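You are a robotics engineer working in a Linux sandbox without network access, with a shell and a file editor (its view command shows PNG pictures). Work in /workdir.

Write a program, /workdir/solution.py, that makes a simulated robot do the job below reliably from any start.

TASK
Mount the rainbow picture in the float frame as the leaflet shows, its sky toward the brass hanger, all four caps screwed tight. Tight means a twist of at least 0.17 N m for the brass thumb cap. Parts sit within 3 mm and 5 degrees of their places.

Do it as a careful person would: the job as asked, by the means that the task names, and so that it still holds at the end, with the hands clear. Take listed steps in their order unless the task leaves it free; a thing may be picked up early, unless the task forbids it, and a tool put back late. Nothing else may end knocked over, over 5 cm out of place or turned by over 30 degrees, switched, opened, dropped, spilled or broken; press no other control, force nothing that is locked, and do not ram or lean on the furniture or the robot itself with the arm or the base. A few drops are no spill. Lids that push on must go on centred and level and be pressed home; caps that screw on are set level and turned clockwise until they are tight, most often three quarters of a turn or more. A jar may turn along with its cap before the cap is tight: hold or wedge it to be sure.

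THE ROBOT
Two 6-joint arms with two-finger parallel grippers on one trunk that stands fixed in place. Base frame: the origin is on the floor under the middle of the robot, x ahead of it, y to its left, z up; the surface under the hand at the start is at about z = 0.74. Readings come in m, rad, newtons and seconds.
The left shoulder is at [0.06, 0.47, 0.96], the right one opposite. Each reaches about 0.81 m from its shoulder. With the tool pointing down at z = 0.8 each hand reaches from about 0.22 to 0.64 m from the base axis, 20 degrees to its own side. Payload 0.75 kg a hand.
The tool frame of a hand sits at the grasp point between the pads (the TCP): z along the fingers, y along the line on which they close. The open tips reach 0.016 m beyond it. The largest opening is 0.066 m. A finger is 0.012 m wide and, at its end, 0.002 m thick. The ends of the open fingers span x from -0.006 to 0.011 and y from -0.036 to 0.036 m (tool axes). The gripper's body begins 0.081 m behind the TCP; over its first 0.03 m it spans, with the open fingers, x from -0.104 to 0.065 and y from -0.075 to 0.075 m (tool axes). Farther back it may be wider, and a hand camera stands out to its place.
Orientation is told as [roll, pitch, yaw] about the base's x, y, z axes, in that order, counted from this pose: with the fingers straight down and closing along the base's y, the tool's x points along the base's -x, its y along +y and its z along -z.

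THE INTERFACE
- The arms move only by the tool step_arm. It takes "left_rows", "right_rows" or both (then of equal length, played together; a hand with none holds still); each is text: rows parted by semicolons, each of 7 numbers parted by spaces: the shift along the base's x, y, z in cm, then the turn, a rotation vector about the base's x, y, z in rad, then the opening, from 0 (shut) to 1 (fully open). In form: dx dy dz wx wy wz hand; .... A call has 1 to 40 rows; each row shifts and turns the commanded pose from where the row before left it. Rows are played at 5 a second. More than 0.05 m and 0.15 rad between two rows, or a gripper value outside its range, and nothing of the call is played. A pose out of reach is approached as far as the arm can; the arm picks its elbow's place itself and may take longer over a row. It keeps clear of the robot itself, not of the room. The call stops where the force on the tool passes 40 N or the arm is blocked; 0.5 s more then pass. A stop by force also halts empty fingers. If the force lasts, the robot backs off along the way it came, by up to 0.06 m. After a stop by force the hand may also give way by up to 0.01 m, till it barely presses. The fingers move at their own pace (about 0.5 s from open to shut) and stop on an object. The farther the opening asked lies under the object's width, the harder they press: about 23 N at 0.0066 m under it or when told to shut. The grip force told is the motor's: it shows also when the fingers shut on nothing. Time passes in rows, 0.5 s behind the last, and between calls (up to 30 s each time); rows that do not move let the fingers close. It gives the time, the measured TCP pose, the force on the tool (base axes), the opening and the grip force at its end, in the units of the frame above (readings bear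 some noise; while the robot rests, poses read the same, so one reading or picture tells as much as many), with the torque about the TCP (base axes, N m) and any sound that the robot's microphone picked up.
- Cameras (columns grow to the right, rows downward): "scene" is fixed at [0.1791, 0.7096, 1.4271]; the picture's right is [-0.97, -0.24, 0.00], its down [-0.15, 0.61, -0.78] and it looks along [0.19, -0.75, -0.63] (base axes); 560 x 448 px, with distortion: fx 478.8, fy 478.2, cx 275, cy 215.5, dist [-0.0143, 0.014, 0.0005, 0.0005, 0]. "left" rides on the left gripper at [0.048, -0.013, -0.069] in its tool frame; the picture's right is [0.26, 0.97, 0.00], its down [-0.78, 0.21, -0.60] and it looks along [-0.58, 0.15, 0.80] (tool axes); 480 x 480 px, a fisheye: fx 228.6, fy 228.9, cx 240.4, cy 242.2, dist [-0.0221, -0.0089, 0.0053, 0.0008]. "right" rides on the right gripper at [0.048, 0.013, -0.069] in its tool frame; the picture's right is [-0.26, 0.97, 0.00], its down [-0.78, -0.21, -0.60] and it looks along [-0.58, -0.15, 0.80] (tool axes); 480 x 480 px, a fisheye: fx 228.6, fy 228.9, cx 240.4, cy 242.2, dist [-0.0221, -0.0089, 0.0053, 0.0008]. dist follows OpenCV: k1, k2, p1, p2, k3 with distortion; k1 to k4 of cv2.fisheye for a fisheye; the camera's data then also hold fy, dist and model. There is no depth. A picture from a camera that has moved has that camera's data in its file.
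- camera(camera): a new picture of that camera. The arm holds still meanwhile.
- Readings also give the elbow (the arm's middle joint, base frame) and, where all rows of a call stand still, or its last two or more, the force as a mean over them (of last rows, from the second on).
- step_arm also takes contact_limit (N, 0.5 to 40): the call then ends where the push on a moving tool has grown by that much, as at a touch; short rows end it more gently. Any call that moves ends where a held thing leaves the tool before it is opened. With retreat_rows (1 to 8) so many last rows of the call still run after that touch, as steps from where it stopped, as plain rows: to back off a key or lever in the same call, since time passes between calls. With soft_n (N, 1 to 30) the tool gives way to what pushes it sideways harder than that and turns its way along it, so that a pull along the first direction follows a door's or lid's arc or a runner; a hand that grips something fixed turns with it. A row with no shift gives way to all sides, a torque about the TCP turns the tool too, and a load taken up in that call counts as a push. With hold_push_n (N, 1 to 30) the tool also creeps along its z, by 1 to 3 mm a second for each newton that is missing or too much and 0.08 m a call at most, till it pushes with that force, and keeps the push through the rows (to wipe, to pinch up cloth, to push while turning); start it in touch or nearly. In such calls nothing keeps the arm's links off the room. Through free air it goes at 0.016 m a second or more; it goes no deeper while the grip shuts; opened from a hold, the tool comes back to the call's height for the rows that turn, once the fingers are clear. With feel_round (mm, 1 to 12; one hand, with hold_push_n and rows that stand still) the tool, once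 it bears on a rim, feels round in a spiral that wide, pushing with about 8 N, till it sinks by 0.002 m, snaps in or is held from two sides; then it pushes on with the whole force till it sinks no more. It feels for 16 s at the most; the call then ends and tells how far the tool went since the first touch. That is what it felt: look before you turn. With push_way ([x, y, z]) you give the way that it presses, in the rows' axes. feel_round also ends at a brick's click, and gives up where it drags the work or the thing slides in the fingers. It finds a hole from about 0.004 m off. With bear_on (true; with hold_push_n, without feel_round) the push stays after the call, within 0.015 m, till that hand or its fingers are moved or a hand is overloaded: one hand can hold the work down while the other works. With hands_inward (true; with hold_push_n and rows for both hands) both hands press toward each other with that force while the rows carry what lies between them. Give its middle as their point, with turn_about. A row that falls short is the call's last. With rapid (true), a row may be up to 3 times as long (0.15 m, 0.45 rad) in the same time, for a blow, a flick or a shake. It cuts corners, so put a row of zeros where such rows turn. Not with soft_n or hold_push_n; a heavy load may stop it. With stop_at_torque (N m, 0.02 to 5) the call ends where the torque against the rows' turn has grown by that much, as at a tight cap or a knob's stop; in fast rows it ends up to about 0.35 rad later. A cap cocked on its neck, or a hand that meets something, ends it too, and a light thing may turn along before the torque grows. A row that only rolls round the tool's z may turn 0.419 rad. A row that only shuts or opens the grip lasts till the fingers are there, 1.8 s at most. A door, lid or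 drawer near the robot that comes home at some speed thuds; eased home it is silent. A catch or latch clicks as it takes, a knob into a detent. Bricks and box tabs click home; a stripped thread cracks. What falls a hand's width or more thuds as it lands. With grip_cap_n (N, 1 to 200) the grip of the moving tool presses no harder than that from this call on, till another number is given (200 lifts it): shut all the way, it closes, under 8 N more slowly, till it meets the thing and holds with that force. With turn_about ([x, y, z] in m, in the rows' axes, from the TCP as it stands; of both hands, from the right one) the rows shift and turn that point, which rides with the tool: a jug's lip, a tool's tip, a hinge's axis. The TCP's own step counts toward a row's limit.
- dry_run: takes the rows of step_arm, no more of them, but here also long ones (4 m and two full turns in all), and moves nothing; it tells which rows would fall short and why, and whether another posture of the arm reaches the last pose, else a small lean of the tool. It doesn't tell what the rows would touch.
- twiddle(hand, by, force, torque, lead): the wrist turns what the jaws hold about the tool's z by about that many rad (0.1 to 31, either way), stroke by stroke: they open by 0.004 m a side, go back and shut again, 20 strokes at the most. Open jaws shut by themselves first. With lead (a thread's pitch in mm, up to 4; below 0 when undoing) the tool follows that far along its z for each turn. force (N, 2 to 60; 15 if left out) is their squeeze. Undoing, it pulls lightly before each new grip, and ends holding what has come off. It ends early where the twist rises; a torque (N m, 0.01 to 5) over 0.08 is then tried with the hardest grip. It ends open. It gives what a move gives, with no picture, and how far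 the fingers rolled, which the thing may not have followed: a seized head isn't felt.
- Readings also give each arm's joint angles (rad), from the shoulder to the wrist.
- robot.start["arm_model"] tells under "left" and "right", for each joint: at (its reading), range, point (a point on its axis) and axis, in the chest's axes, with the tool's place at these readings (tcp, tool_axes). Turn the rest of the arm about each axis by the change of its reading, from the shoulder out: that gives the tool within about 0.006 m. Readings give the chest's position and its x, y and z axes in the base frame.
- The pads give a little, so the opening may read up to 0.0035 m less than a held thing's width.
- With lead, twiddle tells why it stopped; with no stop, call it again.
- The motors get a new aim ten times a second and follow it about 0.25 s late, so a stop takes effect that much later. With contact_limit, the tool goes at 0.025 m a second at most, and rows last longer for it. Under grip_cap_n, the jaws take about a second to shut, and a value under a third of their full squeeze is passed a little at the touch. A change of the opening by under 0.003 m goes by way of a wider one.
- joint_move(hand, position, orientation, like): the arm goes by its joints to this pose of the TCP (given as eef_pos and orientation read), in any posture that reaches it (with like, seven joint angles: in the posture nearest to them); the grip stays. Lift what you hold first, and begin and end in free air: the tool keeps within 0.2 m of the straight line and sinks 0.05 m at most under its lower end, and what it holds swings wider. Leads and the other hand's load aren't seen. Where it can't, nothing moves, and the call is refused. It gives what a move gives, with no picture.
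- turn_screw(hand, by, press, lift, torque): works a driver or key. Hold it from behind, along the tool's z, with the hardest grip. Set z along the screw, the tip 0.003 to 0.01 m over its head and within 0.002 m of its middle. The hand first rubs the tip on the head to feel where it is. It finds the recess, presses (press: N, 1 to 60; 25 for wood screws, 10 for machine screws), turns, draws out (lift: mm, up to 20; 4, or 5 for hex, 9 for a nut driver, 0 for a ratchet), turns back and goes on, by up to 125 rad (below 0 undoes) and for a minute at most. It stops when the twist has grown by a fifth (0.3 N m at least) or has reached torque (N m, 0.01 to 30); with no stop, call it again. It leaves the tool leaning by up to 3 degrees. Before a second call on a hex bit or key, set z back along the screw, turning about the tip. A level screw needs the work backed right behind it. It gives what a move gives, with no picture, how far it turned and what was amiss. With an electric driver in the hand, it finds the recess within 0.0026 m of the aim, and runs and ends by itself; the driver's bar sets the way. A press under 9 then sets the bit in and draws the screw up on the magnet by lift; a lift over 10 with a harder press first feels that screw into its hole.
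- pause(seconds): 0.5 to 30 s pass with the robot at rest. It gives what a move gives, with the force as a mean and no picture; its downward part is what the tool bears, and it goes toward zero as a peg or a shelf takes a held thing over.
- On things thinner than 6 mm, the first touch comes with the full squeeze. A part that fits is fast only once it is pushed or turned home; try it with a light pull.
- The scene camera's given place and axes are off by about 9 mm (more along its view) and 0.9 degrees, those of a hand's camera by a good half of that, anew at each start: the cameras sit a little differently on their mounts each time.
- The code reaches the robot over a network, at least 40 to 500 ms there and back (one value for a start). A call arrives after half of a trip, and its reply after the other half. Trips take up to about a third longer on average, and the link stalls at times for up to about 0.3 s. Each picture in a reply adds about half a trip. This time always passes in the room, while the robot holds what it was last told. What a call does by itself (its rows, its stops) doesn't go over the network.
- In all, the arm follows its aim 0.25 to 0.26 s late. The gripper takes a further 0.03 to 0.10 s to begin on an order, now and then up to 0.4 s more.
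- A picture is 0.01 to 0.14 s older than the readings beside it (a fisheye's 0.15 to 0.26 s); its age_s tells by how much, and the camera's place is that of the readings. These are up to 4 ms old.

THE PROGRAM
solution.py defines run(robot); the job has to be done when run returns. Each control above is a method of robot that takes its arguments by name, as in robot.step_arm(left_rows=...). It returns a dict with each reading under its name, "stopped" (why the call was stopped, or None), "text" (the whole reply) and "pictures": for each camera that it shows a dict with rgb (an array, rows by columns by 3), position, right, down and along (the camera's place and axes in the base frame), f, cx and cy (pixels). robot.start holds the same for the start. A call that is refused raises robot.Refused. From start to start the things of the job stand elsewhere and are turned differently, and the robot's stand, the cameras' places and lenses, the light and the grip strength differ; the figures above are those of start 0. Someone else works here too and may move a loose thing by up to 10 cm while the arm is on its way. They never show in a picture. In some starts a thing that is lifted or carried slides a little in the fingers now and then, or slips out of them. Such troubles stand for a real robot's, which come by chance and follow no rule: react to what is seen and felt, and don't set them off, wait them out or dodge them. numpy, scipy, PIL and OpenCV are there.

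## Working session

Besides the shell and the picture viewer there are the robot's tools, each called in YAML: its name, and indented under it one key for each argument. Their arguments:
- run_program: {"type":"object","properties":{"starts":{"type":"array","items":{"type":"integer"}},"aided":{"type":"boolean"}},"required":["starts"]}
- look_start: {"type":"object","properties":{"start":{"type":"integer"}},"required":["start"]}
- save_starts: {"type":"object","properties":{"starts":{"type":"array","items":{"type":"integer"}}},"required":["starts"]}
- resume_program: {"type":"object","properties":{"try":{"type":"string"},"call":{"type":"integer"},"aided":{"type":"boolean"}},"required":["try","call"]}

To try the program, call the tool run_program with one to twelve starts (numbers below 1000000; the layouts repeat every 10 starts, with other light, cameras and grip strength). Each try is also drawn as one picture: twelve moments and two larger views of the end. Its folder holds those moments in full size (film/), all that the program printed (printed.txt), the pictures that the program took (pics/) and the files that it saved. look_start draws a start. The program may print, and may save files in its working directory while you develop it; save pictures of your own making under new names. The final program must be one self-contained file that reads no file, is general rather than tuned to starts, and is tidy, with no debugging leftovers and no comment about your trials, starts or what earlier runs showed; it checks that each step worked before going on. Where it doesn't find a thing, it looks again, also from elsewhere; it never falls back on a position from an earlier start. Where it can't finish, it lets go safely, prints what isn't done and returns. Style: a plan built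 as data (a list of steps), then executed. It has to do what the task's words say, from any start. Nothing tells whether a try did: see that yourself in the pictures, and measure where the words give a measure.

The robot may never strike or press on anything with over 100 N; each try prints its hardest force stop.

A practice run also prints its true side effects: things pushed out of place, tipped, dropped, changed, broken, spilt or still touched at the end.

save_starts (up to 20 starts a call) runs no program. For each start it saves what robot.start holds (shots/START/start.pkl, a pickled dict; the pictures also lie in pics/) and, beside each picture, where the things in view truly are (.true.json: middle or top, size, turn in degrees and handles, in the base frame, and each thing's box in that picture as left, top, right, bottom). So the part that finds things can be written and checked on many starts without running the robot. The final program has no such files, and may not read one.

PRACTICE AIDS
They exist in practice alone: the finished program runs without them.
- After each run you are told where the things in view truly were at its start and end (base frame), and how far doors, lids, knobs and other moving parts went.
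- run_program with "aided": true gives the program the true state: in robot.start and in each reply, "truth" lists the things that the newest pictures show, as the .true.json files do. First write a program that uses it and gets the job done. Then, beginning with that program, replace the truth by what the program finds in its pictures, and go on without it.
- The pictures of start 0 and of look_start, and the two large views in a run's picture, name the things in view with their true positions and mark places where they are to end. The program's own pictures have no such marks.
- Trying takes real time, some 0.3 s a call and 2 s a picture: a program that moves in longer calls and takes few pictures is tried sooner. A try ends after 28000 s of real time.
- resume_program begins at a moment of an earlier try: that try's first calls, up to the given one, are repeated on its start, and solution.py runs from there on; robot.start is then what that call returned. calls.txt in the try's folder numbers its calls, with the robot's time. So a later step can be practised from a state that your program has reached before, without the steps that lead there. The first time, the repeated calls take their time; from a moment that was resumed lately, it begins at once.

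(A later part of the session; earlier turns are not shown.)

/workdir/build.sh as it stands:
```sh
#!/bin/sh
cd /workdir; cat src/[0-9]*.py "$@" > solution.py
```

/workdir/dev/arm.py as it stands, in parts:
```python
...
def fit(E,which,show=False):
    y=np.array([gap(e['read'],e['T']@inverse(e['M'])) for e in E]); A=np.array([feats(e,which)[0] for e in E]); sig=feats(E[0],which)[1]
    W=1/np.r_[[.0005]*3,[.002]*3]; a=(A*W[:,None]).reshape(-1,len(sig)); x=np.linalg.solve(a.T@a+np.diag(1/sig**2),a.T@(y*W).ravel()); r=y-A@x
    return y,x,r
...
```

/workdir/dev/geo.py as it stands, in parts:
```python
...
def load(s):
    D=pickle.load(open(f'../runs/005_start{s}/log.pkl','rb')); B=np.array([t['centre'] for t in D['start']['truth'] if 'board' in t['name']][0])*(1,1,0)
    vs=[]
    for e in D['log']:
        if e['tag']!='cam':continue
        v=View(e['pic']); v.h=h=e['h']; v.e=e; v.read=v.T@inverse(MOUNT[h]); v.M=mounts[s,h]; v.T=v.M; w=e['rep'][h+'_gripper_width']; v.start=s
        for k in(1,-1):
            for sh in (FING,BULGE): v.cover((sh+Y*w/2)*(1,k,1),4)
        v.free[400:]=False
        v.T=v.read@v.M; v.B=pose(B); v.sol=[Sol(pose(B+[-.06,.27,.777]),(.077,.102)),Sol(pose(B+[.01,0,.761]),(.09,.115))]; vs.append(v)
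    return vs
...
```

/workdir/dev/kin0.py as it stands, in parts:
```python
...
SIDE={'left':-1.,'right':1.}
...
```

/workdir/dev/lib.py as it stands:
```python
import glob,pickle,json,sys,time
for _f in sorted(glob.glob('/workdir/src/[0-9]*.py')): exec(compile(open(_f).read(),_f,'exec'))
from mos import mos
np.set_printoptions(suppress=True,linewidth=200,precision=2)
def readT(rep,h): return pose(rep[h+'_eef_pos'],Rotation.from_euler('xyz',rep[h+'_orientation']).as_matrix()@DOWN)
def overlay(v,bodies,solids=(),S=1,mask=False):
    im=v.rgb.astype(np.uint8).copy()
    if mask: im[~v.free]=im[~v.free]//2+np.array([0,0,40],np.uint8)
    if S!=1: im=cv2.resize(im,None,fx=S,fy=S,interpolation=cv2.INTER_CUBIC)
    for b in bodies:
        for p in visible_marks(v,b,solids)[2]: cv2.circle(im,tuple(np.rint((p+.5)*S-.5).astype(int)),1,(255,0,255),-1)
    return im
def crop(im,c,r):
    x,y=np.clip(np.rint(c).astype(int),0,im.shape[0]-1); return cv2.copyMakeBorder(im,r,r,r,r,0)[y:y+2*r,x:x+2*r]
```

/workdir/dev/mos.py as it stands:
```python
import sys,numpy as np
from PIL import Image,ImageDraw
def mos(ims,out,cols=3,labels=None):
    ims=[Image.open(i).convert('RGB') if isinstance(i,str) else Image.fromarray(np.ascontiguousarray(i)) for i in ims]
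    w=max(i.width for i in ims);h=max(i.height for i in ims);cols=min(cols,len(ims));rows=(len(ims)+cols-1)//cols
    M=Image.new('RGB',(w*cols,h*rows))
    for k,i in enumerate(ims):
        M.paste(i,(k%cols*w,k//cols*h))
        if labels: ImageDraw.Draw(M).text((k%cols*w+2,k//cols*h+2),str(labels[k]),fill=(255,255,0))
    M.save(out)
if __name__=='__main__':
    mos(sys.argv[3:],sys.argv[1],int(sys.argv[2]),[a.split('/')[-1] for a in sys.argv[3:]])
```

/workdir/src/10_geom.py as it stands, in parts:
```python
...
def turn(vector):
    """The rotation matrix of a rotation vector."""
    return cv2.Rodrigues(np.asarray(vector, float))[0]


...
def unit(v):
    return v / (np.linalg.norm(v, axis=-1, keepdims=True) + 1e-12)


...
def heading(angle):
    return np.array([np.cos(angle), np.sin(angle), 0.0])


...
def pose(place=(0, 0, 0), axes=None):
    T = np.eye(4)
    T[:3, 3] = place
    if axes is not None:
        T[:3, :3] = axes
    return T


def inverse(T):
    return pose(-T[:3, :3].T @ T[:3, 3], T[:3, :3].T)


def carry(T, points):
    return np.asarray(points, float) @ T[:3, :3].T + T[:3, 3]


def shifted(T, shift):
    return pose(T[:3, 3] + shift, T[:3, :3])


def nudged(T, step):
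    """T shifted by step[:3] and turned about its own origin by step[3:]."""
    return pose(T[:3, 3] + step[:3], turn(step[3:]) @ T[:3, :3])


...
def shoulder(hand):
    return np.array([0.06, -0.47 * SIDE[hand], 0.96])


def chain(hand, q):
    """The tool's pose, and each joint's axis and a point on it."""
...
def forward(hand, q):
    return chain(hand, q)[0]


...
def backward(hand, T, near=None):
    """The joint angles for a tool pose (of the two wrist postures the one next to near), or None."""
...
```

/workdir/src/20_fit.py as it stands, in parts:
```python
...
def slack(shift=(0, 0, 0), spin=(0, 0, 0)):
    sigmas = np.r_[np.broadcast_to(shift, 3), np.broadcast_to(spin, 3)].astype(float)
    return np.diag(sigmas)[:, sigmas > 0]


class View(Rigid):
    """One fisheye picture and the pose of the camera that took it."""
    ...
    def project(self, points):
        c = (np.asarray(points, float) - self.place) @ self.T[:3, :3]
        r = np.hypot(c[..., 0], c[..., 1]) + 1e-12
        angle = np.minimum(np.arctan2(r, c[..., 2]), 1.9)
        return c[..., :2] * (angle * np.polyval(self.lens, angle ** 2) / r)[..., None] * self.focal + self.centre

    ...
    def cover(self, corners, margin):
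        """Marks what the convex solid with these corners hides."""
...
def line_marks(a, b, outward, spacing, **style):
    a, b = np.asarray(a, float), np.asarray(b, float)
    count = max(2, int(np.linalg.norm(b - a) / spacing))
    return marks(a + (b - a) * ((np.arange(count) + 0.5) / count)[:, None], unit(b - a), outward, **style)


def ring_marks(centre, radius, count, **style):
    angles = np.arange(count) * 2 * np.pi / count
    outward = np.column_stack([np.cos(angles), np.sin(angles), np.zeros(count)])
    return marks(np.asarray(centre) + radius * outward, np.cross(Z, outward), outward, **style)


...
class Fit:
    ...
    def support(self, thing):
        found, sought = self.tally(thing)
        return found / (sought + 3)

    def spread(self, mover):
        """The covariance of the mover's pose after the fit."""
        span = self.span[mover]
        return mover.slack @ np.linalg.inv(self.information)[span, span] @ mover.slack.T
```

```bash
cd /workdir/dev; cat > arm2.py <<'E'
from arm import *
from scipy.optimize import least_squares
for s in (0,5,9):
  for h in HANDS:
    E=[e for e in L if e['start']==s and e['h']==h]
    y,x,r=fit(E,['base','off','tool']); print(s,h,(x[:6]*1e3).round(0),(x[6:12]*1e3).round(0),(x[12:]*1e3).round(0),(r.std(0)*1e3).round(1))
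    if s==5 and h=='left' or s==9 and h=='right':
      for e in E[::4]:
        q=backward(h,e['read'],e['q']); T=e['T']@inverse(e['M']); qt=backward(h,T,q)
        print('    q',q.round(1),'dq',((qt-q)*1e3).round(0),'tool',(gap(np.eye(4),inverse(e['read'])@T)*1e3).round(0))
print(np.std([gap(e['read'],e['eef']) for e in L],0)*1e3,np.std([gap(e['read'],forward(e['h'],e['jq'])) for e in L],0)*1e3)
E
python3 arm2.py
```

```text
0 left [ 8.  1.  4. -1. -6. -2.] [-4.  9. -2. 12. 44.  3.] [  1.   0.  -0.   4.  -3. -21.] [0.5 0.4 0.4 2.1 3.7 2.9]
0 right [ 4.  0.  1. -1. -3.  1.] [ 0.  2.  3.  2. 19.  6.] [ 1.  0. -1.  0. -2. 36.] [0.3 0.5 0.4 1.4 1.7 1.1]
5 left [-13.  -2.  -5.   3.   6.   3.] [ 26.   4. -16. -79. -47.   3.] [  1.  -0.  -0.   2.  -3. -16.] [1.3 0.7 1.1 4.2 4.6 2.6]
    q [ 0.8  0.6  1.  -0.1  1.  -0.1] dq [ 43. -25.  57. -92. -87.  52.] tool [ -8. -13.  -3. -50. -62.  43.]
    q [ 0.8  0.6  1.  -0.2  1.  -0.1] dq [ 43. -25.  56. -93. -87.  52.] tool [ -8. -13.  -3. -49. -63.  44.]
    q [ 1.1  0.5  1.6 -0.2  0.5  1.4] dq [  54.   -3.   13. -114.  -58.   81.] tool [ 19. -16.  -2.  55. -31.  67.]
    q [0.5 0.5 1.6 0.3 0.6 1. ] dq [ 49. -20.  40. -99. -79.  56.] tool [ 11.  -4.   1.  18. -62.  68.]
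    q [ 1.1  1.   0.6 -0.3  1.6  1.5] dq [ 48. -18.  43. -76. -70.  51.] tool [ 11. -10.  -7.  61. -80.   2.]
    q [ 1.2  0.9  0.6 -0.5  1.8 -0.5] dq [ 46. -12.  26. -70. -58.  50.] tool [-12.  -3. -11. -98. -23. -18.]
    q [ 0.9  0.3  1.9 -0.1  0.7 -0.2] dq [ 55.  -7.  19. -93. -66.  65.] tool [-10. -12.  -0. -54. -50.  61.]
    q [ 0.8  0.4  1.8 -0.3  1.2  0. ] dq [ 51. -13.  26. -75. -58.  51.] tool [ -9.  -7.  -4. -72. -62.  33.]
    q [ 0.6  0.7  1.3 -0.1  1.5  0.5] dq [ 37.  -5.  12. -66. -43.  39.] tool [ -5.  -6.  -2. -50. -74.   1.]
    q [ 0.8  0.2  2.  -0.7  1.1  1.1] dq [ 59.  -7.  14. -73. -35.  51.] tool [ -4. -16. -12.  20. -95.  35.]
5 right [ 5.  0.  2.  1. -3.  1.] [-5. 11. -8.  5. 41. -5.] [  1.   0.  -0.  -0.  -4. -32.] [0.4 0.4 0.4 1.1 1.6 1.1]
9 left [ 0.  0.  0. -2. -1. -0.] [-6. -1. -4. 20.  7.  3.] [  1.   0.  -0.   0.  -3. -16.] [0.4 0.4 0.5 1.3 2.5 1.6]
9 right [-3.  1. -3. -4.  3. -1.] [  9.   1.  -6. -29.  -8.  -9.] [  1.   0.  -1.  -0.  -4. -55.] [0.5 0.6 0.8 2.4 2.6 1.6]
    q [ 0.5  0.2  1.8 -0.3  1.2  0.7] dq [ 21.  -4.   9. -34. -15. -50.] tool [ -1.   3.  -2.  17. -34. -83.]
    q [ 0.5  0.2  1.8 -0.3  1.2  0.7] dq [ 21.  -7.  12. -36. -17. -49.] tool [ -1.   3.  -2.  17. -36. -83.]
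    q [ 0.6  0.3  1.8  0.3  0.9 -1.2] dq [ 13.  -5.   8. -24. -18. -64.] tool [ -1.   1.   1.  18.  14. -91.]
    q [ 0.9  0.2  2.2 -0.7  0.9  0.1] dq [ 19.   3.  -1. -27.  -8. -54.] tool [ -6.   0.  -3.  25. -17. -88.]
    q [ 1.1  0.8  1.1 -0.1  1.7  1. ] dq [ 18.   4.  -3. -28. -11. -55.] tool [  0.   4.  -1.  10. -37. -69.]
    q [0.7 0.4 1.4 0.6 1.2 0.3] dq [ 18.   1.  -3. -31. -14. -53.] tool [  0.   2.   4.  26. -13. -80.]
    q [ 0.8  1.   0.7 -0.   1.4 -0.3] dq [ 15.  -3.   9. -29. -18. -57.] tool [ -3.   3.   1.  31.  -4. -78.]
[0.74 0.44 0.73 1.55 1.52 0.97] [0.79 0.48 0.77 1.63 1.52 1.42]
```

```bash
cd /workdir
cat > src/30_things.py <<'E'

# ---------------------------------------------------------------- the kit
# Kit axes: the origin lies on the table under the middle of the frame, x toward the hanger, z up.

TABLE_HEIGHT = 0.74
BOARD_HALF, BOARD_TOP = np.array([0.1593, 0.3994, 0.0]), 0.009
BACK_HALF, BACK_TOP = np.array([0.0898, 0.1145, 0.0]), 0.0222
PLATE_HALF, PLATE_THICK = np.array([0.075, 0.1, 0.0]), 0.004
PICTURE_HALF = np.array([0.0557, 0.0697, 0.0])
REST_TOP = 0.033
STUD_TOP, STUD_RADIUS, HOLE_RADIUS = 0.0587, 0.0028, 0.0039
STUDS = np.array([[x, y, 0.0] for x in (0.06, -0.06) for y in (0.085, -0.085)])


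def outline_marks(half, low, high, eye, spacing, **style):
    """The outline of a slab: a side's lower edge where the side faces the eye, else its upper one."""
    rows = []
    for normal, along in ((X, Y), (-X, Y), (Y, X), (-Y, X)):
        middle, run = normal * half, along * half * 0.97
        middle = middle + Z * (low if (eye - middle) @ normal > 0 else high)
        rows.append(line_marks(middle - run, middle + run, normal, spacing, **style))
    return np.vstack(rows)


def flank_marks(foot, radius, low, high, eye, spacing, **style):
    """The two straight sides of an upright cylinder's outline."""
    toward = (eye - foot) * (1, 1, 0)
    share = min(radius / (np.linalg.norm(toward) + 1e-9), 0.99)
    rows = []
    for sign in (1, -1):
        normal = unit(toward) * share + sign * np.cross(Z, unit(toward)) * np.sqrt(1 - share ** 2)
        side = foot + normal * radius
        rows.append(line_marks(side + Z * low, side + Z * high, normal, spacing, **style))
    return np.vstack(rows)


def box_distance(points, low, high):
    """Signed distances from the box between these two corners."""
    beyond = np.maximum(low - points, points - high)
    return np.linalg.norm(np.maximum(beyond, 0), axis=-1) + np.minimum(beyond.max(-1), 0)


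def post_distance(points, radius, low, high):
    """Signed distances from a cylinder round the z axis."""
    flat = np.stack([np.hypot(points[..., 0], points[..., 1]), points[..., 2]], -1)
    return box_distance(flat, np.array([-radius, low]), np.array([radius, high]))


class Slab(Rigid):
    half, low, high = None, 0.0, 0.0

    def bounds(self):
        return Z * self.low - self.half, Z * self.high + self.half

    def distance(self, points):
        return box_distance(carry(inverse(self.T), points), *self.bounds())

    def hides(self, eye, points):
        eye, points = carry(inverse(self.T), eye), carry(inverse(self.T), points)
        low, high = self.bounds()
        rim = np.array([0.0015, 0.0015, 0.0])
        a, b = ((corner - eye) / (points - eye + 1e-12) for corner in (low - rim, high + rim))
        enters, leaves = np.minimum(a, b).max(1), np.maximum(a, b).min(1)
        return (enters < leaves) & (enters < 0.98) & (leaves > 0)

    def spans(self, point, margin=0.0):
        return (np.abs(carry(inverse(self.T), point)[..., :2]) < self.half[:2] + margin).all(-1)


class Board(Slab):
    half, high = BOARD_HALF, BOARD_TOP

    def marks(self, eye):
        return outline_marks(self.half, self.low, self.high, eye, 0.01, tint=WARM)


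class Back(Slab):
    half, low, high = BACK_HALF, BOARD_TOP, BACK_TOP

    def marks(self, eye):
        return outline_marks(self.half, self.low, self.high, eye, 0.005, tint=DARK)

    def stud(self, index, height=STUD_TOP):
        return carry(self.T, STUDS[index] + Z * height)

    def distance(self, points):
        studs = post_distance(carry(inverse(self.T), points)[:, None] - STUDS, STUD_RADIUS, 0, STUD_TOP)
        return np.minimum(super().distance(points), studs.min(1))


class Plate(Slab):
    """A plate with four holes; its origin is the middle of its underside."""
    half, high = PLATE_HALF, PLATE_THICK

    def hole_marks(self, eye, **style):
        rings = [ring_marks(hole + Z * PLATE_THICK, HOLE_RADIUS, 8, **style)
                 for hole in STUDS if np.linalg.norm(hole - eye) < 0.2]
        return rings


class Panel(Plate):
    name = "picture"

    def marks(self, eye):
        return np.vstack([outline_marks(self.half, 0.0038, 0.0038, eye, 0.006, tint=WHITE),
                          outline_marks(PICTURE_HALF, 0.0044, 0.0044, eye, 0.006, tint=GEMS, weight=0.6),
                          *self.hole_marks(eye, tint=(0, 0, -1))])


class Pane(Plate):
    name = "pane"

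    def marks(self, eye):
        return outline_marks(self.half - (0.0005, 0.0004, 0), 0.0022, 0.0022, eye, 0.005, tint=GREEN, kind=RIDGE)

    def hides(self, eye, points):
        return np.zeros(len(points), bool)

E
cat > src/40_arm.py <<'E'

# ---------------------------------------------------------------- the arms

FULL_WIDTH, TIP = 0.066, 0.016
MOUNTS = {"left": pose([0.0476, -0.0127, -0.069], turn([-0.544, -0.418, 1.2645])),
          "right": pose([0.0476, 0.0127, -0.069], turn([-0.449, -0.5825, 1.7593]))}
DEAD_BAND = np.array([4.8, 12.0, 7.0, 2.8, 3.0, 5.5]) * 1e-3
JOINTS_LOW = np.array([-2.9, -1.7, 0.42, -2.9, 0.25, -2.9])
JOINTS_HIGH = np.array([2.9, 1.19, 2.75, 2.9, 2.1, 2.9])
FINGER_BLADE = np.array([[-2.4, 0, 16], [7.3, 0, 16], [-2.4, 2, 16], [7.3, 2, 16], [13.7, 16, -16], [-14, 16, -16],
                         [-28, 7, -55], [20, 7, -55], [16, 30, -55], [-28, 30, -55]]) * 1e-3
FINGER_HEEL = np.array([[x, y, z] for x in (-22, 16)
                        for y, z in ((16, -17), (27, -22), (31, -30), (33, -62), (8, -62))]) * 1e-3


def finger_solids(width):
    return [(solid + Y * width / 2) * (1, sign, 1) for sign in (1, -1) for solid in (FINGER_BLADE, FINGER_HEEL)]


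class Fingers(Rigid):
    """The fingers' outline as their own camera sees it, in tool axes."""

    def __init__(self, width):
        super().__init__(np.eye(4))
        self.width = width

    def marks(self, eye):
        edges = (((5.2, 0, 16), (-0.3, 0, 16), (0, -1, 1), 0.001),
                 ((-3.2, 0.22, 13.8), (-18.9, 4.56, -30), (-1, -1, 0), 0.002),
                 ((7.65, 2.9, 14.1), (13.35, 15.0, -14.1), (1, 1, 0), 0.0015))
        return np.vstack([line_marks(*((np.array(end) * 1e-3 + Y * self.width / 2) * (1, sign, 1) for end in (a, b)),
                                     np.multiply(outward, (1, sign, 1)), spacing, tint=DARK, weight=3.0)
                          for sign in (1, -1) for a, b, outward, spacing in edges])


class Arm:
    """One arm, with a Kalman filter for what parts its readings from its true pose in kit axes.

    The errors: the base's pose (6), joint offsets (6), sag of four joints, the camera's mount (6).
    """
    PRIOR = np.r_[0.02, 0.02, 0.006, 0.004, 0.004, 0.06,
                  0.01, 0.01, 0.012, 0.04, 0.04, 0.04, [0.006] * 4, [0.005] * 3, [0.005] * 3]
    UNMODELLED = np.r_[[0.0008] * 3, [0.004] * 3]

    def __init__(self, hand):
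        self.hand = hand
        self.base = pose(-Z * TABLE_HEIGHT)
        self.errors = np.zeros(len(self.PRIOR))
        self.doubt = np.diag(self.PRIOR ** 2)
        self.reading = self.aim = self.width = self.force = self.torque = None
        self.drift = np.zeros(6)
        self.opening = FULL_WIDTH
        self.load = self.hold = None

    def read(self, reply):
        get = lambda name: np.array(reply[f"{self.hand}_{name}"], float)
        told = pose(get("eef_pos"), Rotation.from_euler("xyz", get("orientation")).as_matrix() @ DOWN)
        angles = np.delete(get("joint angles"), 2)
        solved = backward(self.hand, told, angles)
        self.reading = angles if solved is None or np.abs(solved - angles).max() > 0.02 else solved
        self.width, self.force, self.torque = float(get("gripper_width")), get("wrist_force"), get("ft_torque")

    def offsets(self, q, errors):
        T, axes, points = chain(self.hand, q)
        levers = (np.cross(T[:3, 3] - 0.1 * T[:3, 2] - points, -Z) * axes).sum(1)[1:5] / (0.5, 0.3, 0.1, 0.1)
        return errors[6:12] + np.r_[0, errors[12:16] * levers, 0]

    def stand(self, errors):
        return pose(errors[:3], turn(errors[3:6])) @ self.base

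    def tool(self, q, errors=None):
        errors = self.errors if errors is None else errors
        return self.stand(errors) @ forward(self.hand, q + self.offsets(q, errors))

    def mount(self, errors=None):
        return nudged(MOUNTS[self.hand], (self.errors if errors is None else errors)[16:])

    @property
    def T(self):
        """Where the tool is meant to be."""
        return self.tool(self.aim)

    @property
    def actual(self):
        return self.tool(self.reading)

    @property
    def root(self):
        return carry(self.stand(self.errors), shoulder(self.hand))

    def joints(self, T, near=None):
        q = backward(self.hand, inverse(self.stand(self.errors)) @ T, near)
        return None if q is None else q - self.offsets(q - self.offsets(q, self.errors), self.errors)

    def room(self, T):
        """How far (rad) the joints stay from their limits at this pose; below 0 it is out of reach."""
        q = self.joints(T)
        return -1.0 if q is None else min((q - JOINTS_LOW).min(), (JOINTS_HIGH - q).min())

    def calibrate_mount(self, view):
        """Finds the camera's true place on the hand from the fingers in its picture."""
        told, fingers = view.T, Fingers(self.width)
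        view.T, view.slack = MOUNTS[self.hand], slack(0.005, 0.005)
        fit = Fit([view], [fingers], reaches=(30, 10, 4, 2), guesses=200)
        found = fit.support(fingers) > 0.6
        if found:
            self.errors[16:] = gap(MOUNTS[self.hand], view.T)
            self.doubt[16:, 16:] = fit.spread(view)
        view.T = told
        return found

    def predict(self, q):
        """The camera's pose at these readings, its slopes by the errors, and its covariance."""
        camera = lambda errors: self.tool(q, errors) @ self.mount(errors)
        T = camera(self.errors)
        slopes = np.column_stack([gap(T, camera(self.errors + e * 1e-4)) * 1e4 for e in np.eye(len(self.errors))])
        return T, slopes, slopes @ self.doubt @ slopes.T + np.diag(self.UNMODELLED ** 2)

    def learn(self, slopes, before, step, after):
        gain = self.doubt @ slopes.T @ np.linalg.inv(before)
        self.errors = self.errors + gain @ step
        self.doubt = self.doubt - gain @ (before - after) @ gain.T
        self.doubt[:12, :12] += np.diag(np.r_[[1e-4] * 6, [3e-4] * 6] ** 2)

    def rows(self, path, openings):
        """The rows that lead along a joint path; each joint is led by its friction's dead band."""
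        rows, last = [], forward(self.hand, self.aim + DEAD_BAND * self.drift)
        for q, opening in zip(path, openings):
            self.drift = np.clip(self.drift + (q - self.aim) / 0.0006, -1, 1)
            self.aim, self.opening = q, opening
            lead = forward(self.hand, q + DEAD_BAND * self.drift)
            step, last = gap(last, lead), lead
            rows.append(" ".join(f"{v:.5f}" for v in (*step[:3] * 100, *step[3:], opening / FULL_WIDTH)))
        return ";".join(rows)

E
cat > src/50_rig.py <<'E'

# ---------------------------------------------------------------- moving and looking

FAST, SLOW, CREEP = 0.035, 0.012, 0.004
ROW_TURN = 0.105
TRAVEL_HEIGHT = 0.13


class Trouble(Exception):
    """A step did not work out."""


def aim_axes(yaw, lean=0.0):
    """Tool axes: jaws level and across yaw; with lean above 0 the tips point along yaw, camera below."""
    return turn(Z * yaw) @ turn(-Y * lean) @ DOWN


class Rig:
    """The robot, and what it knows of the kit."""

    def __init__(self, robot):
        self.robot = robot
        self.arms = [Arm(hand) for hand in HANDS]
        self.board = self.back = self.panel = self.pane = None
        self.landmarks, self.solids = [], []
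        self.note(robot.start)
        for arm in self.arms:
            arm.aim = arm.reading

    def other(self, arm):
        return self.arms[arm is self.arms[0]]

    def note(self, reply):
        for arm in self.arms:
            arm.read(reply)
        return reply

    def play(self, paths, openings=None, **options):
        """Plays joint paths of equal length. Returns False where the robot stopped on the way."""
        count = len(next(iter(paths.values())))
        openings = {arm: np.broadcast_to((openings or {}).get(arm, arm.opening), count) for arm in paths}
        for first in range(0, count, 40):
            part = slice(first, first + 40)
            rows = {f"{arm.hand}_rows": arm.rows(path[part], openings[arm][part]) for arm, path in paths.items()}
            if self.note(self.robot.step_arm(**rows, **options))["stopped"]:
                for arm in paths:
                    arm.aim, arm.drift = arm.reading, np.zeros(6)
                return False
        return True

    @staticmethod
    def line(arm, goals, pace):
        """The joint path straight through these tool poses, easing off at the end."""
        corners = [arm.T, *goals]
        steps = [gap(a, b) for a, b in zip(corners, goals)]
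        turn_pace = min(ROW_TURN, pace * 6)
        lengths = [max(np.linalg.norm(s[:3]) / pace, np.linalg.norm(s[3:]) / turn_pace, 1e-6) for s in steps]
        ends = np.cumsum(lengths)
        path, q = [], arm.aim
        for at in eased(ends[-1]) * ends[-1]:
            k = min(np.searchsorted(ends, at), len(ends) - 1)
            q = arm.joints(nudged(corners[k], steps[k] * (1 - (ends[k] - at) / lengths[k])), q)
            if q is None:
                raise Trouble("a pose is out of reach")
            path.append(q)
        return path

    def move(self, arm, *goals, pace=SLOW, opening=None, **options):
        path = self.line(arm, goals, pace)
        return self.play({arm: path}, None if opening is None else {arm: opening}, **options)

    def swing(self, arm, goal, opening=None):
        """Goes through free air by the joints."""
        start, end = arm.aim, arm.joints(goal)
        poses = [forward(arm.hand, q) for q in np.linspace(start, end, 21)]
        steps = np.array([gap(a, b) for a, b in zip(poses, poses[1:])])
        length = 20 * max(np.linalg.norm(steps[:, :3], axis=1).max() / FAST,
                          np.linalg.norm(steps[:, 3:], axis=1).max() / ROW_TURN)
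        path = [start + (end - start) * share for share in eased(length)]
        done = self.play({arm: path}, None if opening is None else {arm: opening})
        arm.aim = arm.reading
        return done

    def grip(self, arm, opening, **options):
        return self.play({arm: [arm.aim] * 2}, {arm: opening}, **options)

    def snap(self, arm):
        return View(self.robot.camera(camera=arm.hand)["pictures"][arm.hand])

    def place_view(self, arm, view):
        """Gives a new picture its expected pose and masks the robot in it."""
        q = backward(arm.hand, view.T @ inverse(MOUNTS[arm.hand]), arm.reading)
        view.joints = arm.reading if q is None else q
        view.T = arm.mount()
        for solid in finger_solids(arm.width):
            view.cover(solid, 4)
        view.free[int(view.project([-0.02, 0.0, -0.06])[1]):] = False
        view.T = arm.tool(view.joints) @ view.T
        return view

    def locate(self, arm, view, loose=()):
        """Places the view by the landmarks, and the loose bodies with it. Returns the fit."""
        expected, slopes, doubt = arm.predict(view.joints)
        view.T, view.slack = expected, np.linalg.cholesky(doubt)
        rough = np.sqrt(doubt.diagonal()[3:].max()) > 0.008
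        fit = Fit([view], [*self.landmarks, *loose], self.solids, *(((40, 12, 5, 3), 300) if rough else ((12, 5, 3), 30)))
        if fit.support(view) > 0.25:
            arm.learn(slopes, doubt, gap(expected, view.T), fit.spread(view))
        else:
            view.T = expected
        view.slack = slack()
        view.tool = view.T @ inverse(arm.mount())
        return fit

    def look(self, arm):
        """A placed picture from a hand in free air; the arm then knows where it truly is."""
        view = self.place_view(arm, self.snap(arm))
        view.fit = self.locate(arm, view)
        seen = arm.joints(view.tool, arm.reading)
        arm.aim = arm.reading if seen is None else seen
        return view


def eased(length):
    """Shares of a way, one a row, for a way that takes this many rows at full pace."""
    full = int(np.ceil(length - 1e-9))
    paces = np.array([1.0] if length < 0.4 else [0.6] + [1.0] * (full - 1) + [0.45, 0.15])
    return np.cumsum(paces) / paces.sum()

E
cat > dev/harness.py <<'E'

# ======== dev harness
import pickle, time
class Rec:
    def __init__(s,robot):
        s.r=robot; s.start=robot.start; s.Refused=robot.Refused; s.log=[('start',{},robot.start)]; s.truth=robot.start.get('truth'); s.out=open('out.txt','w'); s.t=0; s.extra=[]
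        b=[t for t in s.truth or [] if 'board' in t['name']]
        s.O=np.array(b[0]['centre'])*(1,1,0)+(.01,0,.74) if b else None
    def __getattr__(s,n):
        def f(**k):
            r=getattr(s.r,n)(**k); s.log.append((n,k,r)); s.t=r.get('time',s.t); s.last=r
            if r.get('truth'): s.truth=r['truth']
            ex={a:b for a,b in r.items() if a not in('stopped','text','time','truth','pictures','taken') and not a.startswith(('left_','right_','chest','left joints','right joints'))}
            if r.get('stopped') or ex: s.say('!!',n,r.get('stopped'),ex)
            return r
        return f
    def say(s,*a):
        with np.printoptions(suppress=True,linewidth=200,precision=1): print(len(s.log)-1,*a,file=s.out,flush=True)
    def things(s,name): return [(np.array(t['centre'])-s.O,t['yaw'],t['tilt']) for t in s.truth if name in t['name']]
    def tell(s,name,near=None):
        T=s.things(name)
        if near is not None: T=sorted(T,key=lambda t:np.linalg.norm(t[0]-near))[:1]
        return [((t[0]*1e3).round().tolist(),t[1],t[2]) for t in T]
    def save(s): pickle.dump(dict(log=s.log,extra=s.extra),open('log.pkl','wb'))
E
cat > dev/setup0.py <<'E'
def setup(R):
    rig=Rig(R)
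    rig.board,rig.back,rig.panel,rig.pane=Board(pose([-.01,0,0])),Back(pose()),Panel(pose([-.07,.27,REST_TOP])),Pane(pose([-.07,-.27,REST_TOP]))
    rig.landmarks=[rig.board,rig.back,rig.panel,rig.pane]; rig.solids=[rig.back,rig.panel]
    for arm in rig.arms:
        arm.base=pose(-R.O); v=View(R.start['pictures'][arm.hand]); ok=arm.calibrate_mount(v); f=rig.locate(arm,rig.place_view(arm,v)); R.say(ok,f.support(v))
    for arm in rig.arms:
        s=SIDE[arm.hand]
        for p,yaw,lean in (((-.05,.24,.2),.5,0),((0,.2,.11),1.2,.4),((-.08,.3,.12),-.5,-.2),((-.08,.33,.2),.3,0)):
            rig.swing(arm,pose(np.array(p)*(1,-s,1),aim_axes(s*yaw,lean))); A=arm.actual; v=rig.look(arm); R.say(arm.hand,round(v.fit.support(v),2),gap(A,v.tool)*1e3)
    return rig
def servo(R,rig,arm,T,tol=.0008,n=4):
    for i in range(n):
        rig.move(arm,T); v=rig.look(arm); e=gap(v.tool,T); R.say('  servo',e*1e3,'read',gap(arm.actual,v.tool)[:3]*1e3)
        if np.linalg.norm(e[:2])<tol and abs(e[2])<2*tol: break
def pinch_axes(yaw,pitch,flip):
    z=heading(yaw)*np.cos(pitch)-Z*np.sin(pitch); x=flip*np.cross(Z,heading(yaw)); return np.column_stack([x,np.cross(z,x),z])
def run(robot):
    R=Rec(robot)
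    try: main(R)
    finally: R.save()
E
cat > dev/e1.py <<'E'
def main(R):
    rig=setup(R); L,A=rig.arms
    # settling
    rig.swing(A,pose([-.06,-.1,.12],aim_axes(.5)))
    a=A.actual
    for i in range(3): v=rig.look(A); R.say('settle',gap(a,v.tool)*1e3,gap(a,A.tool(v.joints))*1e3)
    rig.note(R.pause(seconds=1)); R.say('paused',gap(a,A.actual)*1e3)
    # cap
    c=min(R.things('cap'),key=lambda t:np.linalg.norm(t[0]-[.11,-.16,0]))[0]
    G=lambda p:pose(p,aim_axes(.5))@pose([-.002,0,-.0125])
    rig.swing(A,G(c+Z*.07),opening=.045); servo(R,rig,A,G(c+Z*.025)); servo(R,rig,A,G(c),.0012,2)
    rig.grip(A,0); v=rig.look(A); R.say('w',A.width,R.log[-2][2]['right_grasp_force'],R.tell('cap',c))
    H=inverse(v.tool)@pose(c); H[1,3]=0; R.say('hold',H[:3,3]*1e3)
    rig.move(A,G(c+Z*.09)); s=rig.back.stud(3); at=lambda h:pose(s+Z*(.0075+h))@inverse(H)
    rig.swing(A,at(.03)); servo(R,rig,A,at(.004)); R.say(R.tell('cap',s))
    for h in (0,-.004,-.008,-.014):
        rig.move(A,at(h),pace=CREEP); q=A.aim; v=rig.look(A); A.aim=q; R.say('down',h,gap(at(0),v.tool)*1e3,A.force,R.tell('cap',s))
    for i in range(3):
        r=rig.note(R.twiddle(hand='right',by=6.,force=20,torque=.25,lead=1.5)); R.say(r['text'].split('chest axes')[1][50:],r['time'],r['right_ft_torque']); v=rig.look(A); R.say(gap(at(0),v.tool)*1e3,R.tell('cap',s))
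    A.opening=.04; rig.grip(A,.04); rig.move(A,shifted(A.T,Z*.05)); rig.look(A); R.say(R.tell('cap',s))
    # is the back loose
    rig.move(A,pose([.105,-.06,.1],aim_axes(1.57)),opening=0); A.aim=A.reading; servo(R,rig,A,pose([.105,-.06,.03],aim_axes(1.57)),.002)
    for x in (.095,.085,.078):
        rig.move(A,pose([x,-.06,.03],aim_axes(1.57))); q=A.aim; v=rig.look(A); A.aim=q; R.say('push',v.tool[:3,3]*1e3,A.force,R.tell('back'))
    rig.move(A,pose([.105,-.06,.03],aim_axes(1.57)),pose([.105,-.06,.1],aim_axes(1.57)))
E
./build.sh dev/harness.py dev/setup0.py dev/e1.py
```

```text
(no output)
```

run_program:
  starts: [0]
  aided: true

```text
start 0: the program ran to its end; ended at 100 s after 69 calls; force stops 0; side effects: none; picture: runs/006_start0/film.png
truly, at the start (base frame, m): rainbow gem panel middle [0.335, 0.215, 0.776], turned -90.0 degrees; clear acrylic pane middle [0.335, -0.325, 0.775], turned -90.0 degrees; silver spacer middle [0.365, 0.343, 0.758], turned 45.0 degrees; silver spacer middle [0.578, 0.138, 0.749], turned -42.0 degrees; silver spacer middle [0.329, 0.323, 0.758], turned -176.0 degrees; silver spacer middle [0.502, 0.24, 0.758], turned -171.0 degrees; brass thumb cap middle [0.638, -0.359, 0.748], turned -149.0 degrees; brass thumb cap middle [0.582, 0.012, 0.748], turned -77.0 degrees; brass thumb cap middle [0.518, -0.214, 0.756], turned 131.0 degrees; brass thumb cap middle [0.51, -0.349, 0.756], turned 122.0 degrees; walnut frame back middle [0.417, -0.055, 0.774], turned -90.0 degrees; frame project board middle [0.395, -0.055, 0.756], turned -90.0 degrees; float frame leaflet middle [0.74, -0.06, 0.873], turned -90.0 degrees
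truly, at the end (base frame, m): rainbow gem panel middle [0.335, 0.215, 0.776], turned -90.0 degrees; clear acrylic pane middle [0.335, -0.325, 0.775], turned -90.0 degrees; silver spacer middle [0.365, 0.343, 0.758], turned 45.0 degrees; silver spacer middle [0.578, 0.138, 0.749], turned -42.0 degrees; silver spacer middle [0.329, 0.323, 0.758], turned -176.0 degrees; silver spacer middle [0.502, 0.24, 0.758], turned -171.0 degrees; brass thumb cap middle [0.582, 0.012, 0.748], turned -77.0 degrees; brass thumb cap middle [0.524, -0.155, 0.756], turned 129.0 degrees; walnut frame back middle [0.41, -0.055, 0.774], turned -92.0 degrees; frame project board middle [0.395, -0.055, 0.756], turned -90.0 degrees; float frame leaflet middle [0.74, -0.06, 0.873], turned -90.0 degrees; pink t-shirt middle [0.564, 0.485, 0.776], its own corners (two of the hem, then the upper outer ends) [[0.557, 0.549, 0.745], [0.544, 0.517, 0.746], [0.582, 0.407, 0.745], [0.532, 0.563, 0.746]], the middle of its top edge [0.596, 0.545, 0.777], 20% lying open; white washing basket middle [0.665, 0.49, 0.77], turned -90.0 degrees
```

```bash
cd /workdir; cat $(ls -d runs/* | tail -1)/out.txt
```

```text
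0 True 0.8983830011937973
0 True 0.8403457211555769
2 left 0.9 [ 1.7 -0.4 -0.5  1.4 -2.1  2.8]
4 left 0.86 [ 1.6  1.  -0.4  0.1 -0.3  5.7]
6 left 0.92 [ 0.7 -0.1 -1.  -0.9  2.3  0.3]
8 left 0.88 [ 0.3 -0.2 -0.7  2.1 -3.2 -2. ]
10 right 0.86 [ 8.  -1.2  0.9  4.   1.8 -3. ]
12 right 0.84 [ 1.6 -2.7  0.7 -0.9 -4.2 -3.3]
14 right 0.89 [ 1.   0.2  0.1  4.8 -0.9  1.1]
16 right 0.85 [ 0.5 -0.4 -0.2 -0.3 -1.6  1.8]
18 settle [ 0.8 -0.2  0.8 -0.2  1.2  0.9] [ 1.  -0.2  0.5  1.3  0.1  1.2]
19 settle [0.9 0.  0.8 0.4 0.6 0.9] [ 1.  -0.1  0.6  1.4 -0.   1.2]
20 settle [1.  0.1 0.9 0.6 0.7 0.9] [ 1.  -0.   0.7  1.5 -0.   1.2]
21 paused [ 0.3  0.8  0.1  2.6 -0.4  0.1]
24   servo [-2.   2.4 -2.6 -2.8  6.  -0.2] read [ 1.  -0.8  0.4]
26   servo [ 1.8 -0.1  1.1  6.8 -1.8  0.2] read [ 0.8 -0.2  0.9]
28   servo [-2.   0.1  0.2 -4.1  4.6  0.3] read [ 1.4 -0.9  0.8]
30   servo [-0.1  1.   1.5  0.7 -2.9  0.2] read [ 0.9 -0.7  0.4]
32   servo [ 0.2  0.  -2.2  3.1  0.2  1. ] read [ 1.  -0.6  0.6]
34 w 0.0004 17.8 [([119.0, -100.0, 16.0], 129.0, 0)]
34 hold [ 0.7  0.  11.7]
38   servo [ 1.   1.2 -0.6  0.6 -1.1  0.7] read [ 0.8 -0.6  0.6]
40   servo [ 0.6  0.1  0.8 -0.9 -3.3 -0.1] read [ 0.9 -0.4  0.8]
40 [([119.0, -100.0, 16.0], 129.0, 0)]
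42 down 0 [ 0.2 -0.8  0.4 -4.3  0.6 -1.4] [-0.8 -3.4  2.7] [([119.0, -100.0, 16.0], 129.0, 0)]
44 down -0.004 [ 0.8 -0.2 -2.9 -0.9 -2.6 -1.2] [0.8 1.5 5.9] [([119.0, -100.0, 16.0], 129.0, 0)]
46 down -0.008 [ 0.8 -0.2 -2.9 -0.4 -3.5 -1.2] [ 0.5 -0.2 13. ] [([119.0, -100.0, 16.0], 129.0, 0)]
48 down -0.014 [ 0.9 -0.2 -3.   1.1 -5.2 -0.9] [-2.1 -2.8 21.9] [([119.0, -100.0, 16.0], 129.0, 0)]
49 !! twiddle the jaws are shut, and hold nothing {'fingers rolled': 0.0, 'strokes': 0}
49 0]]
fingers rolled: 0.0
strokes: 0
stopped: the jaws are shut, and hold nothing 71.3 [0.11, -0.05, 0.02]
50 [-0.3 -1.5 -2.9 -6.1  0.8 -0.7] [([119.0, -100.0, 16.0], 129.0, 0)]
51 !! twiddle the jaws are shut, and hold nothing {'fingers rolled': 0.0, 'strokes': 0}
51 0]]
fingers rolled: 0.0
strokes: 0
stopped: the jaws are shut, and hold nothing 74.1 [0.08, -0.05, 0.03]
52 [-0.3 -1.6 -2.9 -6.1  0.9 -0.7] [([119.0, -100.0, 16.0], 129.0, 0)]
53 !! twiddle the jaws are shut, and hold nothing {'fingers rolled': 0.0, 'strokes': 0}
53 0]]
fingers rolled: 0.0
strokes: 0
stopped: the jaws are shut, and hold nothing 77.0 [0.09, -0.04, 0.03]
54 [-0.4 -1.6 -2.9 -6.3  1.  -0.8] [([119.0, -100.0, 16.0], 129.0, 0)]
57 [([119.0, -100.0, 16.0], 129.0, 0)]
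60   servo [-2.2  1.8 -1.7  1.4  6.4 -3.4] read [ 1.7 -0.4  0. ]
62   servo [-0.3  0.   0.1 -2.5  3.7 -3.2] read [ 1.7 -0.9  0.4]
64 push [ 95.9 -61.2  27.2] [17.  11.7 -5.7] [([12.0, 0.0, 34.0], -90.0, 0)]
66 push [ 90.4 -62.5  29.5] [17.5 10.6 -3.9] [([9.0, 0.0, 34.0], -91.0, 0)]
68 push [ 86.1 -62.9  30.5] [15.2  9.  -3.5] [([6.0, 0.0, 34.0], -92.0, 0)]
```

```bash
cd /workdir/dev; cat > moved.py <<'E'
from lib import *
d=sys.argv[1]; L=pickle.load(open(d+'/log.pkl','rb'))['log']; seen=[]
for i,(n,k,r) in enumerate(L):
    for t in r.get('truth') or []:
        key=(t['name'],t['centre'],t.get('tilt'))
        if 'shirt' in t['name'] or any(a==key[0] and np.abs(np.subtract(b,key[1])).max()<.0015 for a,b,c in seen): continue
        seen.append(key)
        if i: print(i,n,key,t.get('yaw'),t.get('size') if 'basket' in t['name'] else '')
E
python3 moved.py ../runs/006_start0; P=../runs/006_start0/pics; ls $P/*.png | sed -n '15,19p'; python3 mos.py a.png 3 $(ls $P/*.png | sed -n '15p;19p;20p')
```

```text
3 step_arm ('white washing basket', [0.665, 0.49, 0.77], 0) -90.0 [0.22, 0.5, 0.06]
23 step_arm ('brass thumb cap', [0.524, -0.155, 0.756], 0) 129.0 
65 step_arm ('walnut frame back', [0.414, -0.055, 0.774], 0) -91.0 
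67 step_arm ('walnut frame back', [0.411, -0.055, 0.774], 0) -92.0 
../runs/006_start0/pics/030_right.png
../runs/006_start0/pics/032_right.png
../runs/006_start0/pics/035_right.png
../runs/006_start0/pics/037_right.png
../runs/006_start0/pics/039_right.png
```

View /workdir/dev/a.png

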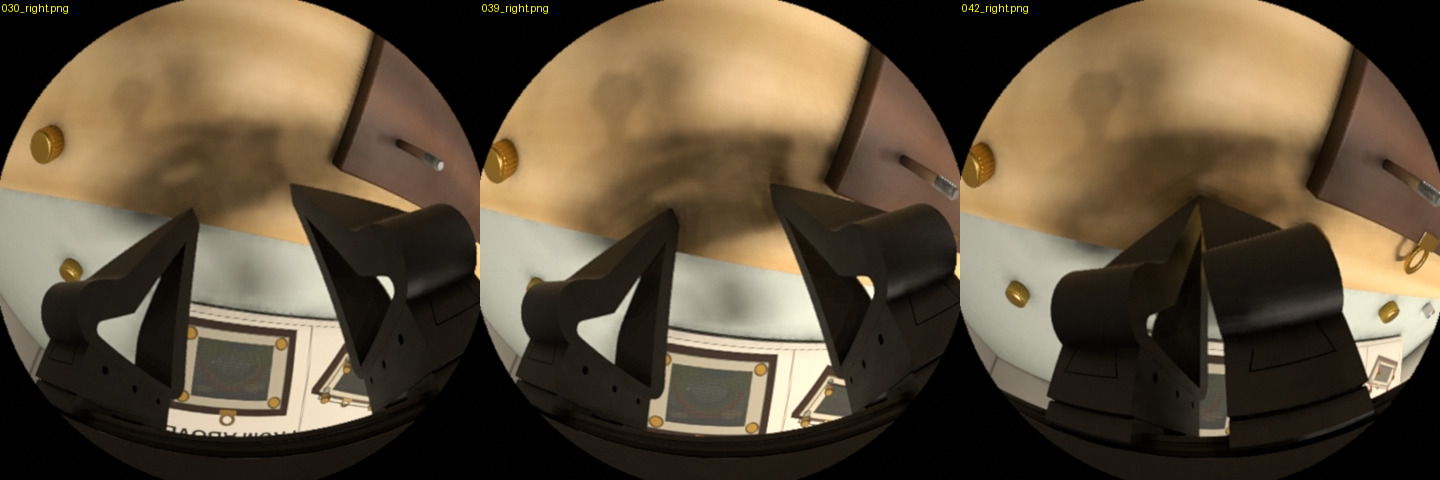

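```bash
cd /workdir
cat > dev/e1.py <<'E'
def captest(R):
    rig=setup(R); L,A=rig.arms
    G=lambda p:pose(p,aim_axes(.5))@pose([-.002,0,-.0125])
    c=np.array([.1,-.29,0])
    for h in (.07,.04,.03):
        c=min(R.things('cap'),key=lambda t:np.linalg.norm(t[0]-c))[0]; rig.swing(A,G(c+Z*h),opening=.045)
    servo(R,rig,A,G(c+Z*.025),n=2); servo(R,rig,A,G(c),.0012,2)
    rig.grip(A,0); v=rig.look(A); R.say('w',A.width,R.log[-2][2]['right_grasp_force'],R.tell('cap',c))
    H=inverse(v.tool)@pose(c); H[1,3]=0; R.say('hold',H[:3,3]*1e3)
    rig.move(A,G(c+Z*.09)); s=rig.back.stud(3); at=lambda h:pose(s+Z*(.0075+h))@inverse(H)
    rig.swing(A,at(.03)); servo(R,rig,A,at(.004)); R.say(R.tell('cap',s))
    for h in (0,-.003,-.006,-.009):
        rig.move(A,at(h),pace=CREEP); q=A.aim; v=rig.look(A); A.aim=q; R.say('down',h,gap(at(0),v.tool)*1e3,A.force,R.tell('cap',s))
    for i in range(6):
        r=rig.note(R.twiddle(hand='right',by=3.,force=20,torque=.25,lead=1.5)); R.say(r['time'],r['right_ft_torque'],A.width); v=rig.look(A); R.say(gap(at(0),v.tool)*1e3,R.tell('cap',s),R.tell('back'))
    A.opening=.04; rig.grip(A,.04); rig.move(A,shifted(A.T,Z*.05)); rig.look(A); R.say(R.tell('cap',s)); R.say([t for t in R.truth if 'cap' in t['name'] or 'back' in t['name']])
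def bite(E,yaw,pitch,flip,w,s):
    Rm=pinch_axes(yaw,pitch,flip); up=Rm[:,1]*np.sign(Rm[2,1]); return pose(E-Rm[:,2]*(TIP-s)+up*(w/2+.1*s),Rm)
def panetest(R):
    rig=setup(R); L,A=rig.arms; rad=np.radians
    E=np.array([-.07,-.37,REST_TOP]); yaw=np.pi/2; s=.022
    for f in (1,-1): R.say(f,A.joints(bite(E,yaw,.5,f,.024,s)),A.joints(bite(np.array([0,-.1,.08]),yaw,.1,f,.004,s)))
    f=1
    T=bite(E-Z*.003,yaw,.5,f,.024,s)
    rig.swing(A,shifted(T,[0,-.04,.1]),opening=.024); rig.look(A); servo(R,rig,A,shifted(T,[0,-.04,0]),.002,2); R.say(R.tell('pane')); rig.move(A,T); rig.look(A); R.camera(camera='scene')
    rig.landmarks.remove(rig.pane)
    P=E+Y*.146; path=[];ws=[]
    for u in np.linspace(0,1,12):
        a=rad(17)*u; th=.5+(rad(11)-.5)*u; w=.024+(.007-.024)*u
        path.append(A.joints(bite(P+.146*(-Y*np.cos(a)+Z*np.sin(a)),yaw,th,f,w,s),A.aim)); ws.append(w)
    rig.play({A:path},{A:ws}); R.say('raised',R.tell('pane'),A.force); rig.grip(A,0); R.say(A.width,R.tell('pane'),A.force); rig.look(A)
    rig.move(A,shifted(A.T,Z*.06)); v=rig.look(A); R.say('lifted',A.width,R.tell('pane'),np.degrees(np.arcsin(-v.tool[2,2])),v.tool[:3,3]*1e3); R.camera(camera='scene')
    rig.move(A,bite(np.array([0,-.098,.11]),yaw,rad(7),f,.004,s)); v=rig.look(A); R.say('over',A.width,R.tell('pane'),np.degrees(np.arcsin(-v.tool[2,2])),v.tool[:3,3]*1e3)
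    rig.swing(L,pose([0,.11,.11],aim_axes(np.pi/2,-.6))); rig.look(L); R.camera(camera='scene')
    rig.swing(L,pose([-.02,.03,.13],aim_axes(-.3,0))); rig.look(L); R.say(R.tell('pane'))
    rig.note(R.pause(seconds=20)); R.say(A.width,R.tell('pane'))
def ident(R):
    rig=Rig(R); rng=np.random.default_rng(0); L,A=rig.arms
    rig.swing(L,pose([.35,.25,.25],aim_axes(0))); T=pose([.42,-.12,.13],aim_axes(.5)); rig.swing(A,T); q0=A.aim; c=q0+DEAD_BAND*A.drift
    d=np.ones(6); c=q0.copy(); A.drift*=0
    for i in range(110):
        d*=np.where(rng.random(6)<.25,-1,1); d=np.where(np.abs(c-q0)>.04,-np.sign(c-q0),d)
        c2=c+d*rng.uniform(0,1,6)*np.array([6,12,9,6,7,7])*1e-3*(i%10!=9); st=gap(forward('right',c),forward('right',c2)); c=c2; n=[1,3][i//20%2]
        R.step_arm(right_rows=';'.join([' '.join('%.5f'%v for v in (*st[:3]*100/n,*st[3:]/n,1))]*n))
        v=rig.snap(A); R.extra.append((c,backward('right',v.T@inverse(MOUNTS['right']),c),n)); R.log[-1]=('camera',{},{})
def main(R):
    {.314:captest,.3119:panetest}.get(R.start['left_eef_pos'][0],ident)(R)
E
./build.sh dev/harness.py dev/setup0.py dev/e1.py
```

```text
(no output)
```

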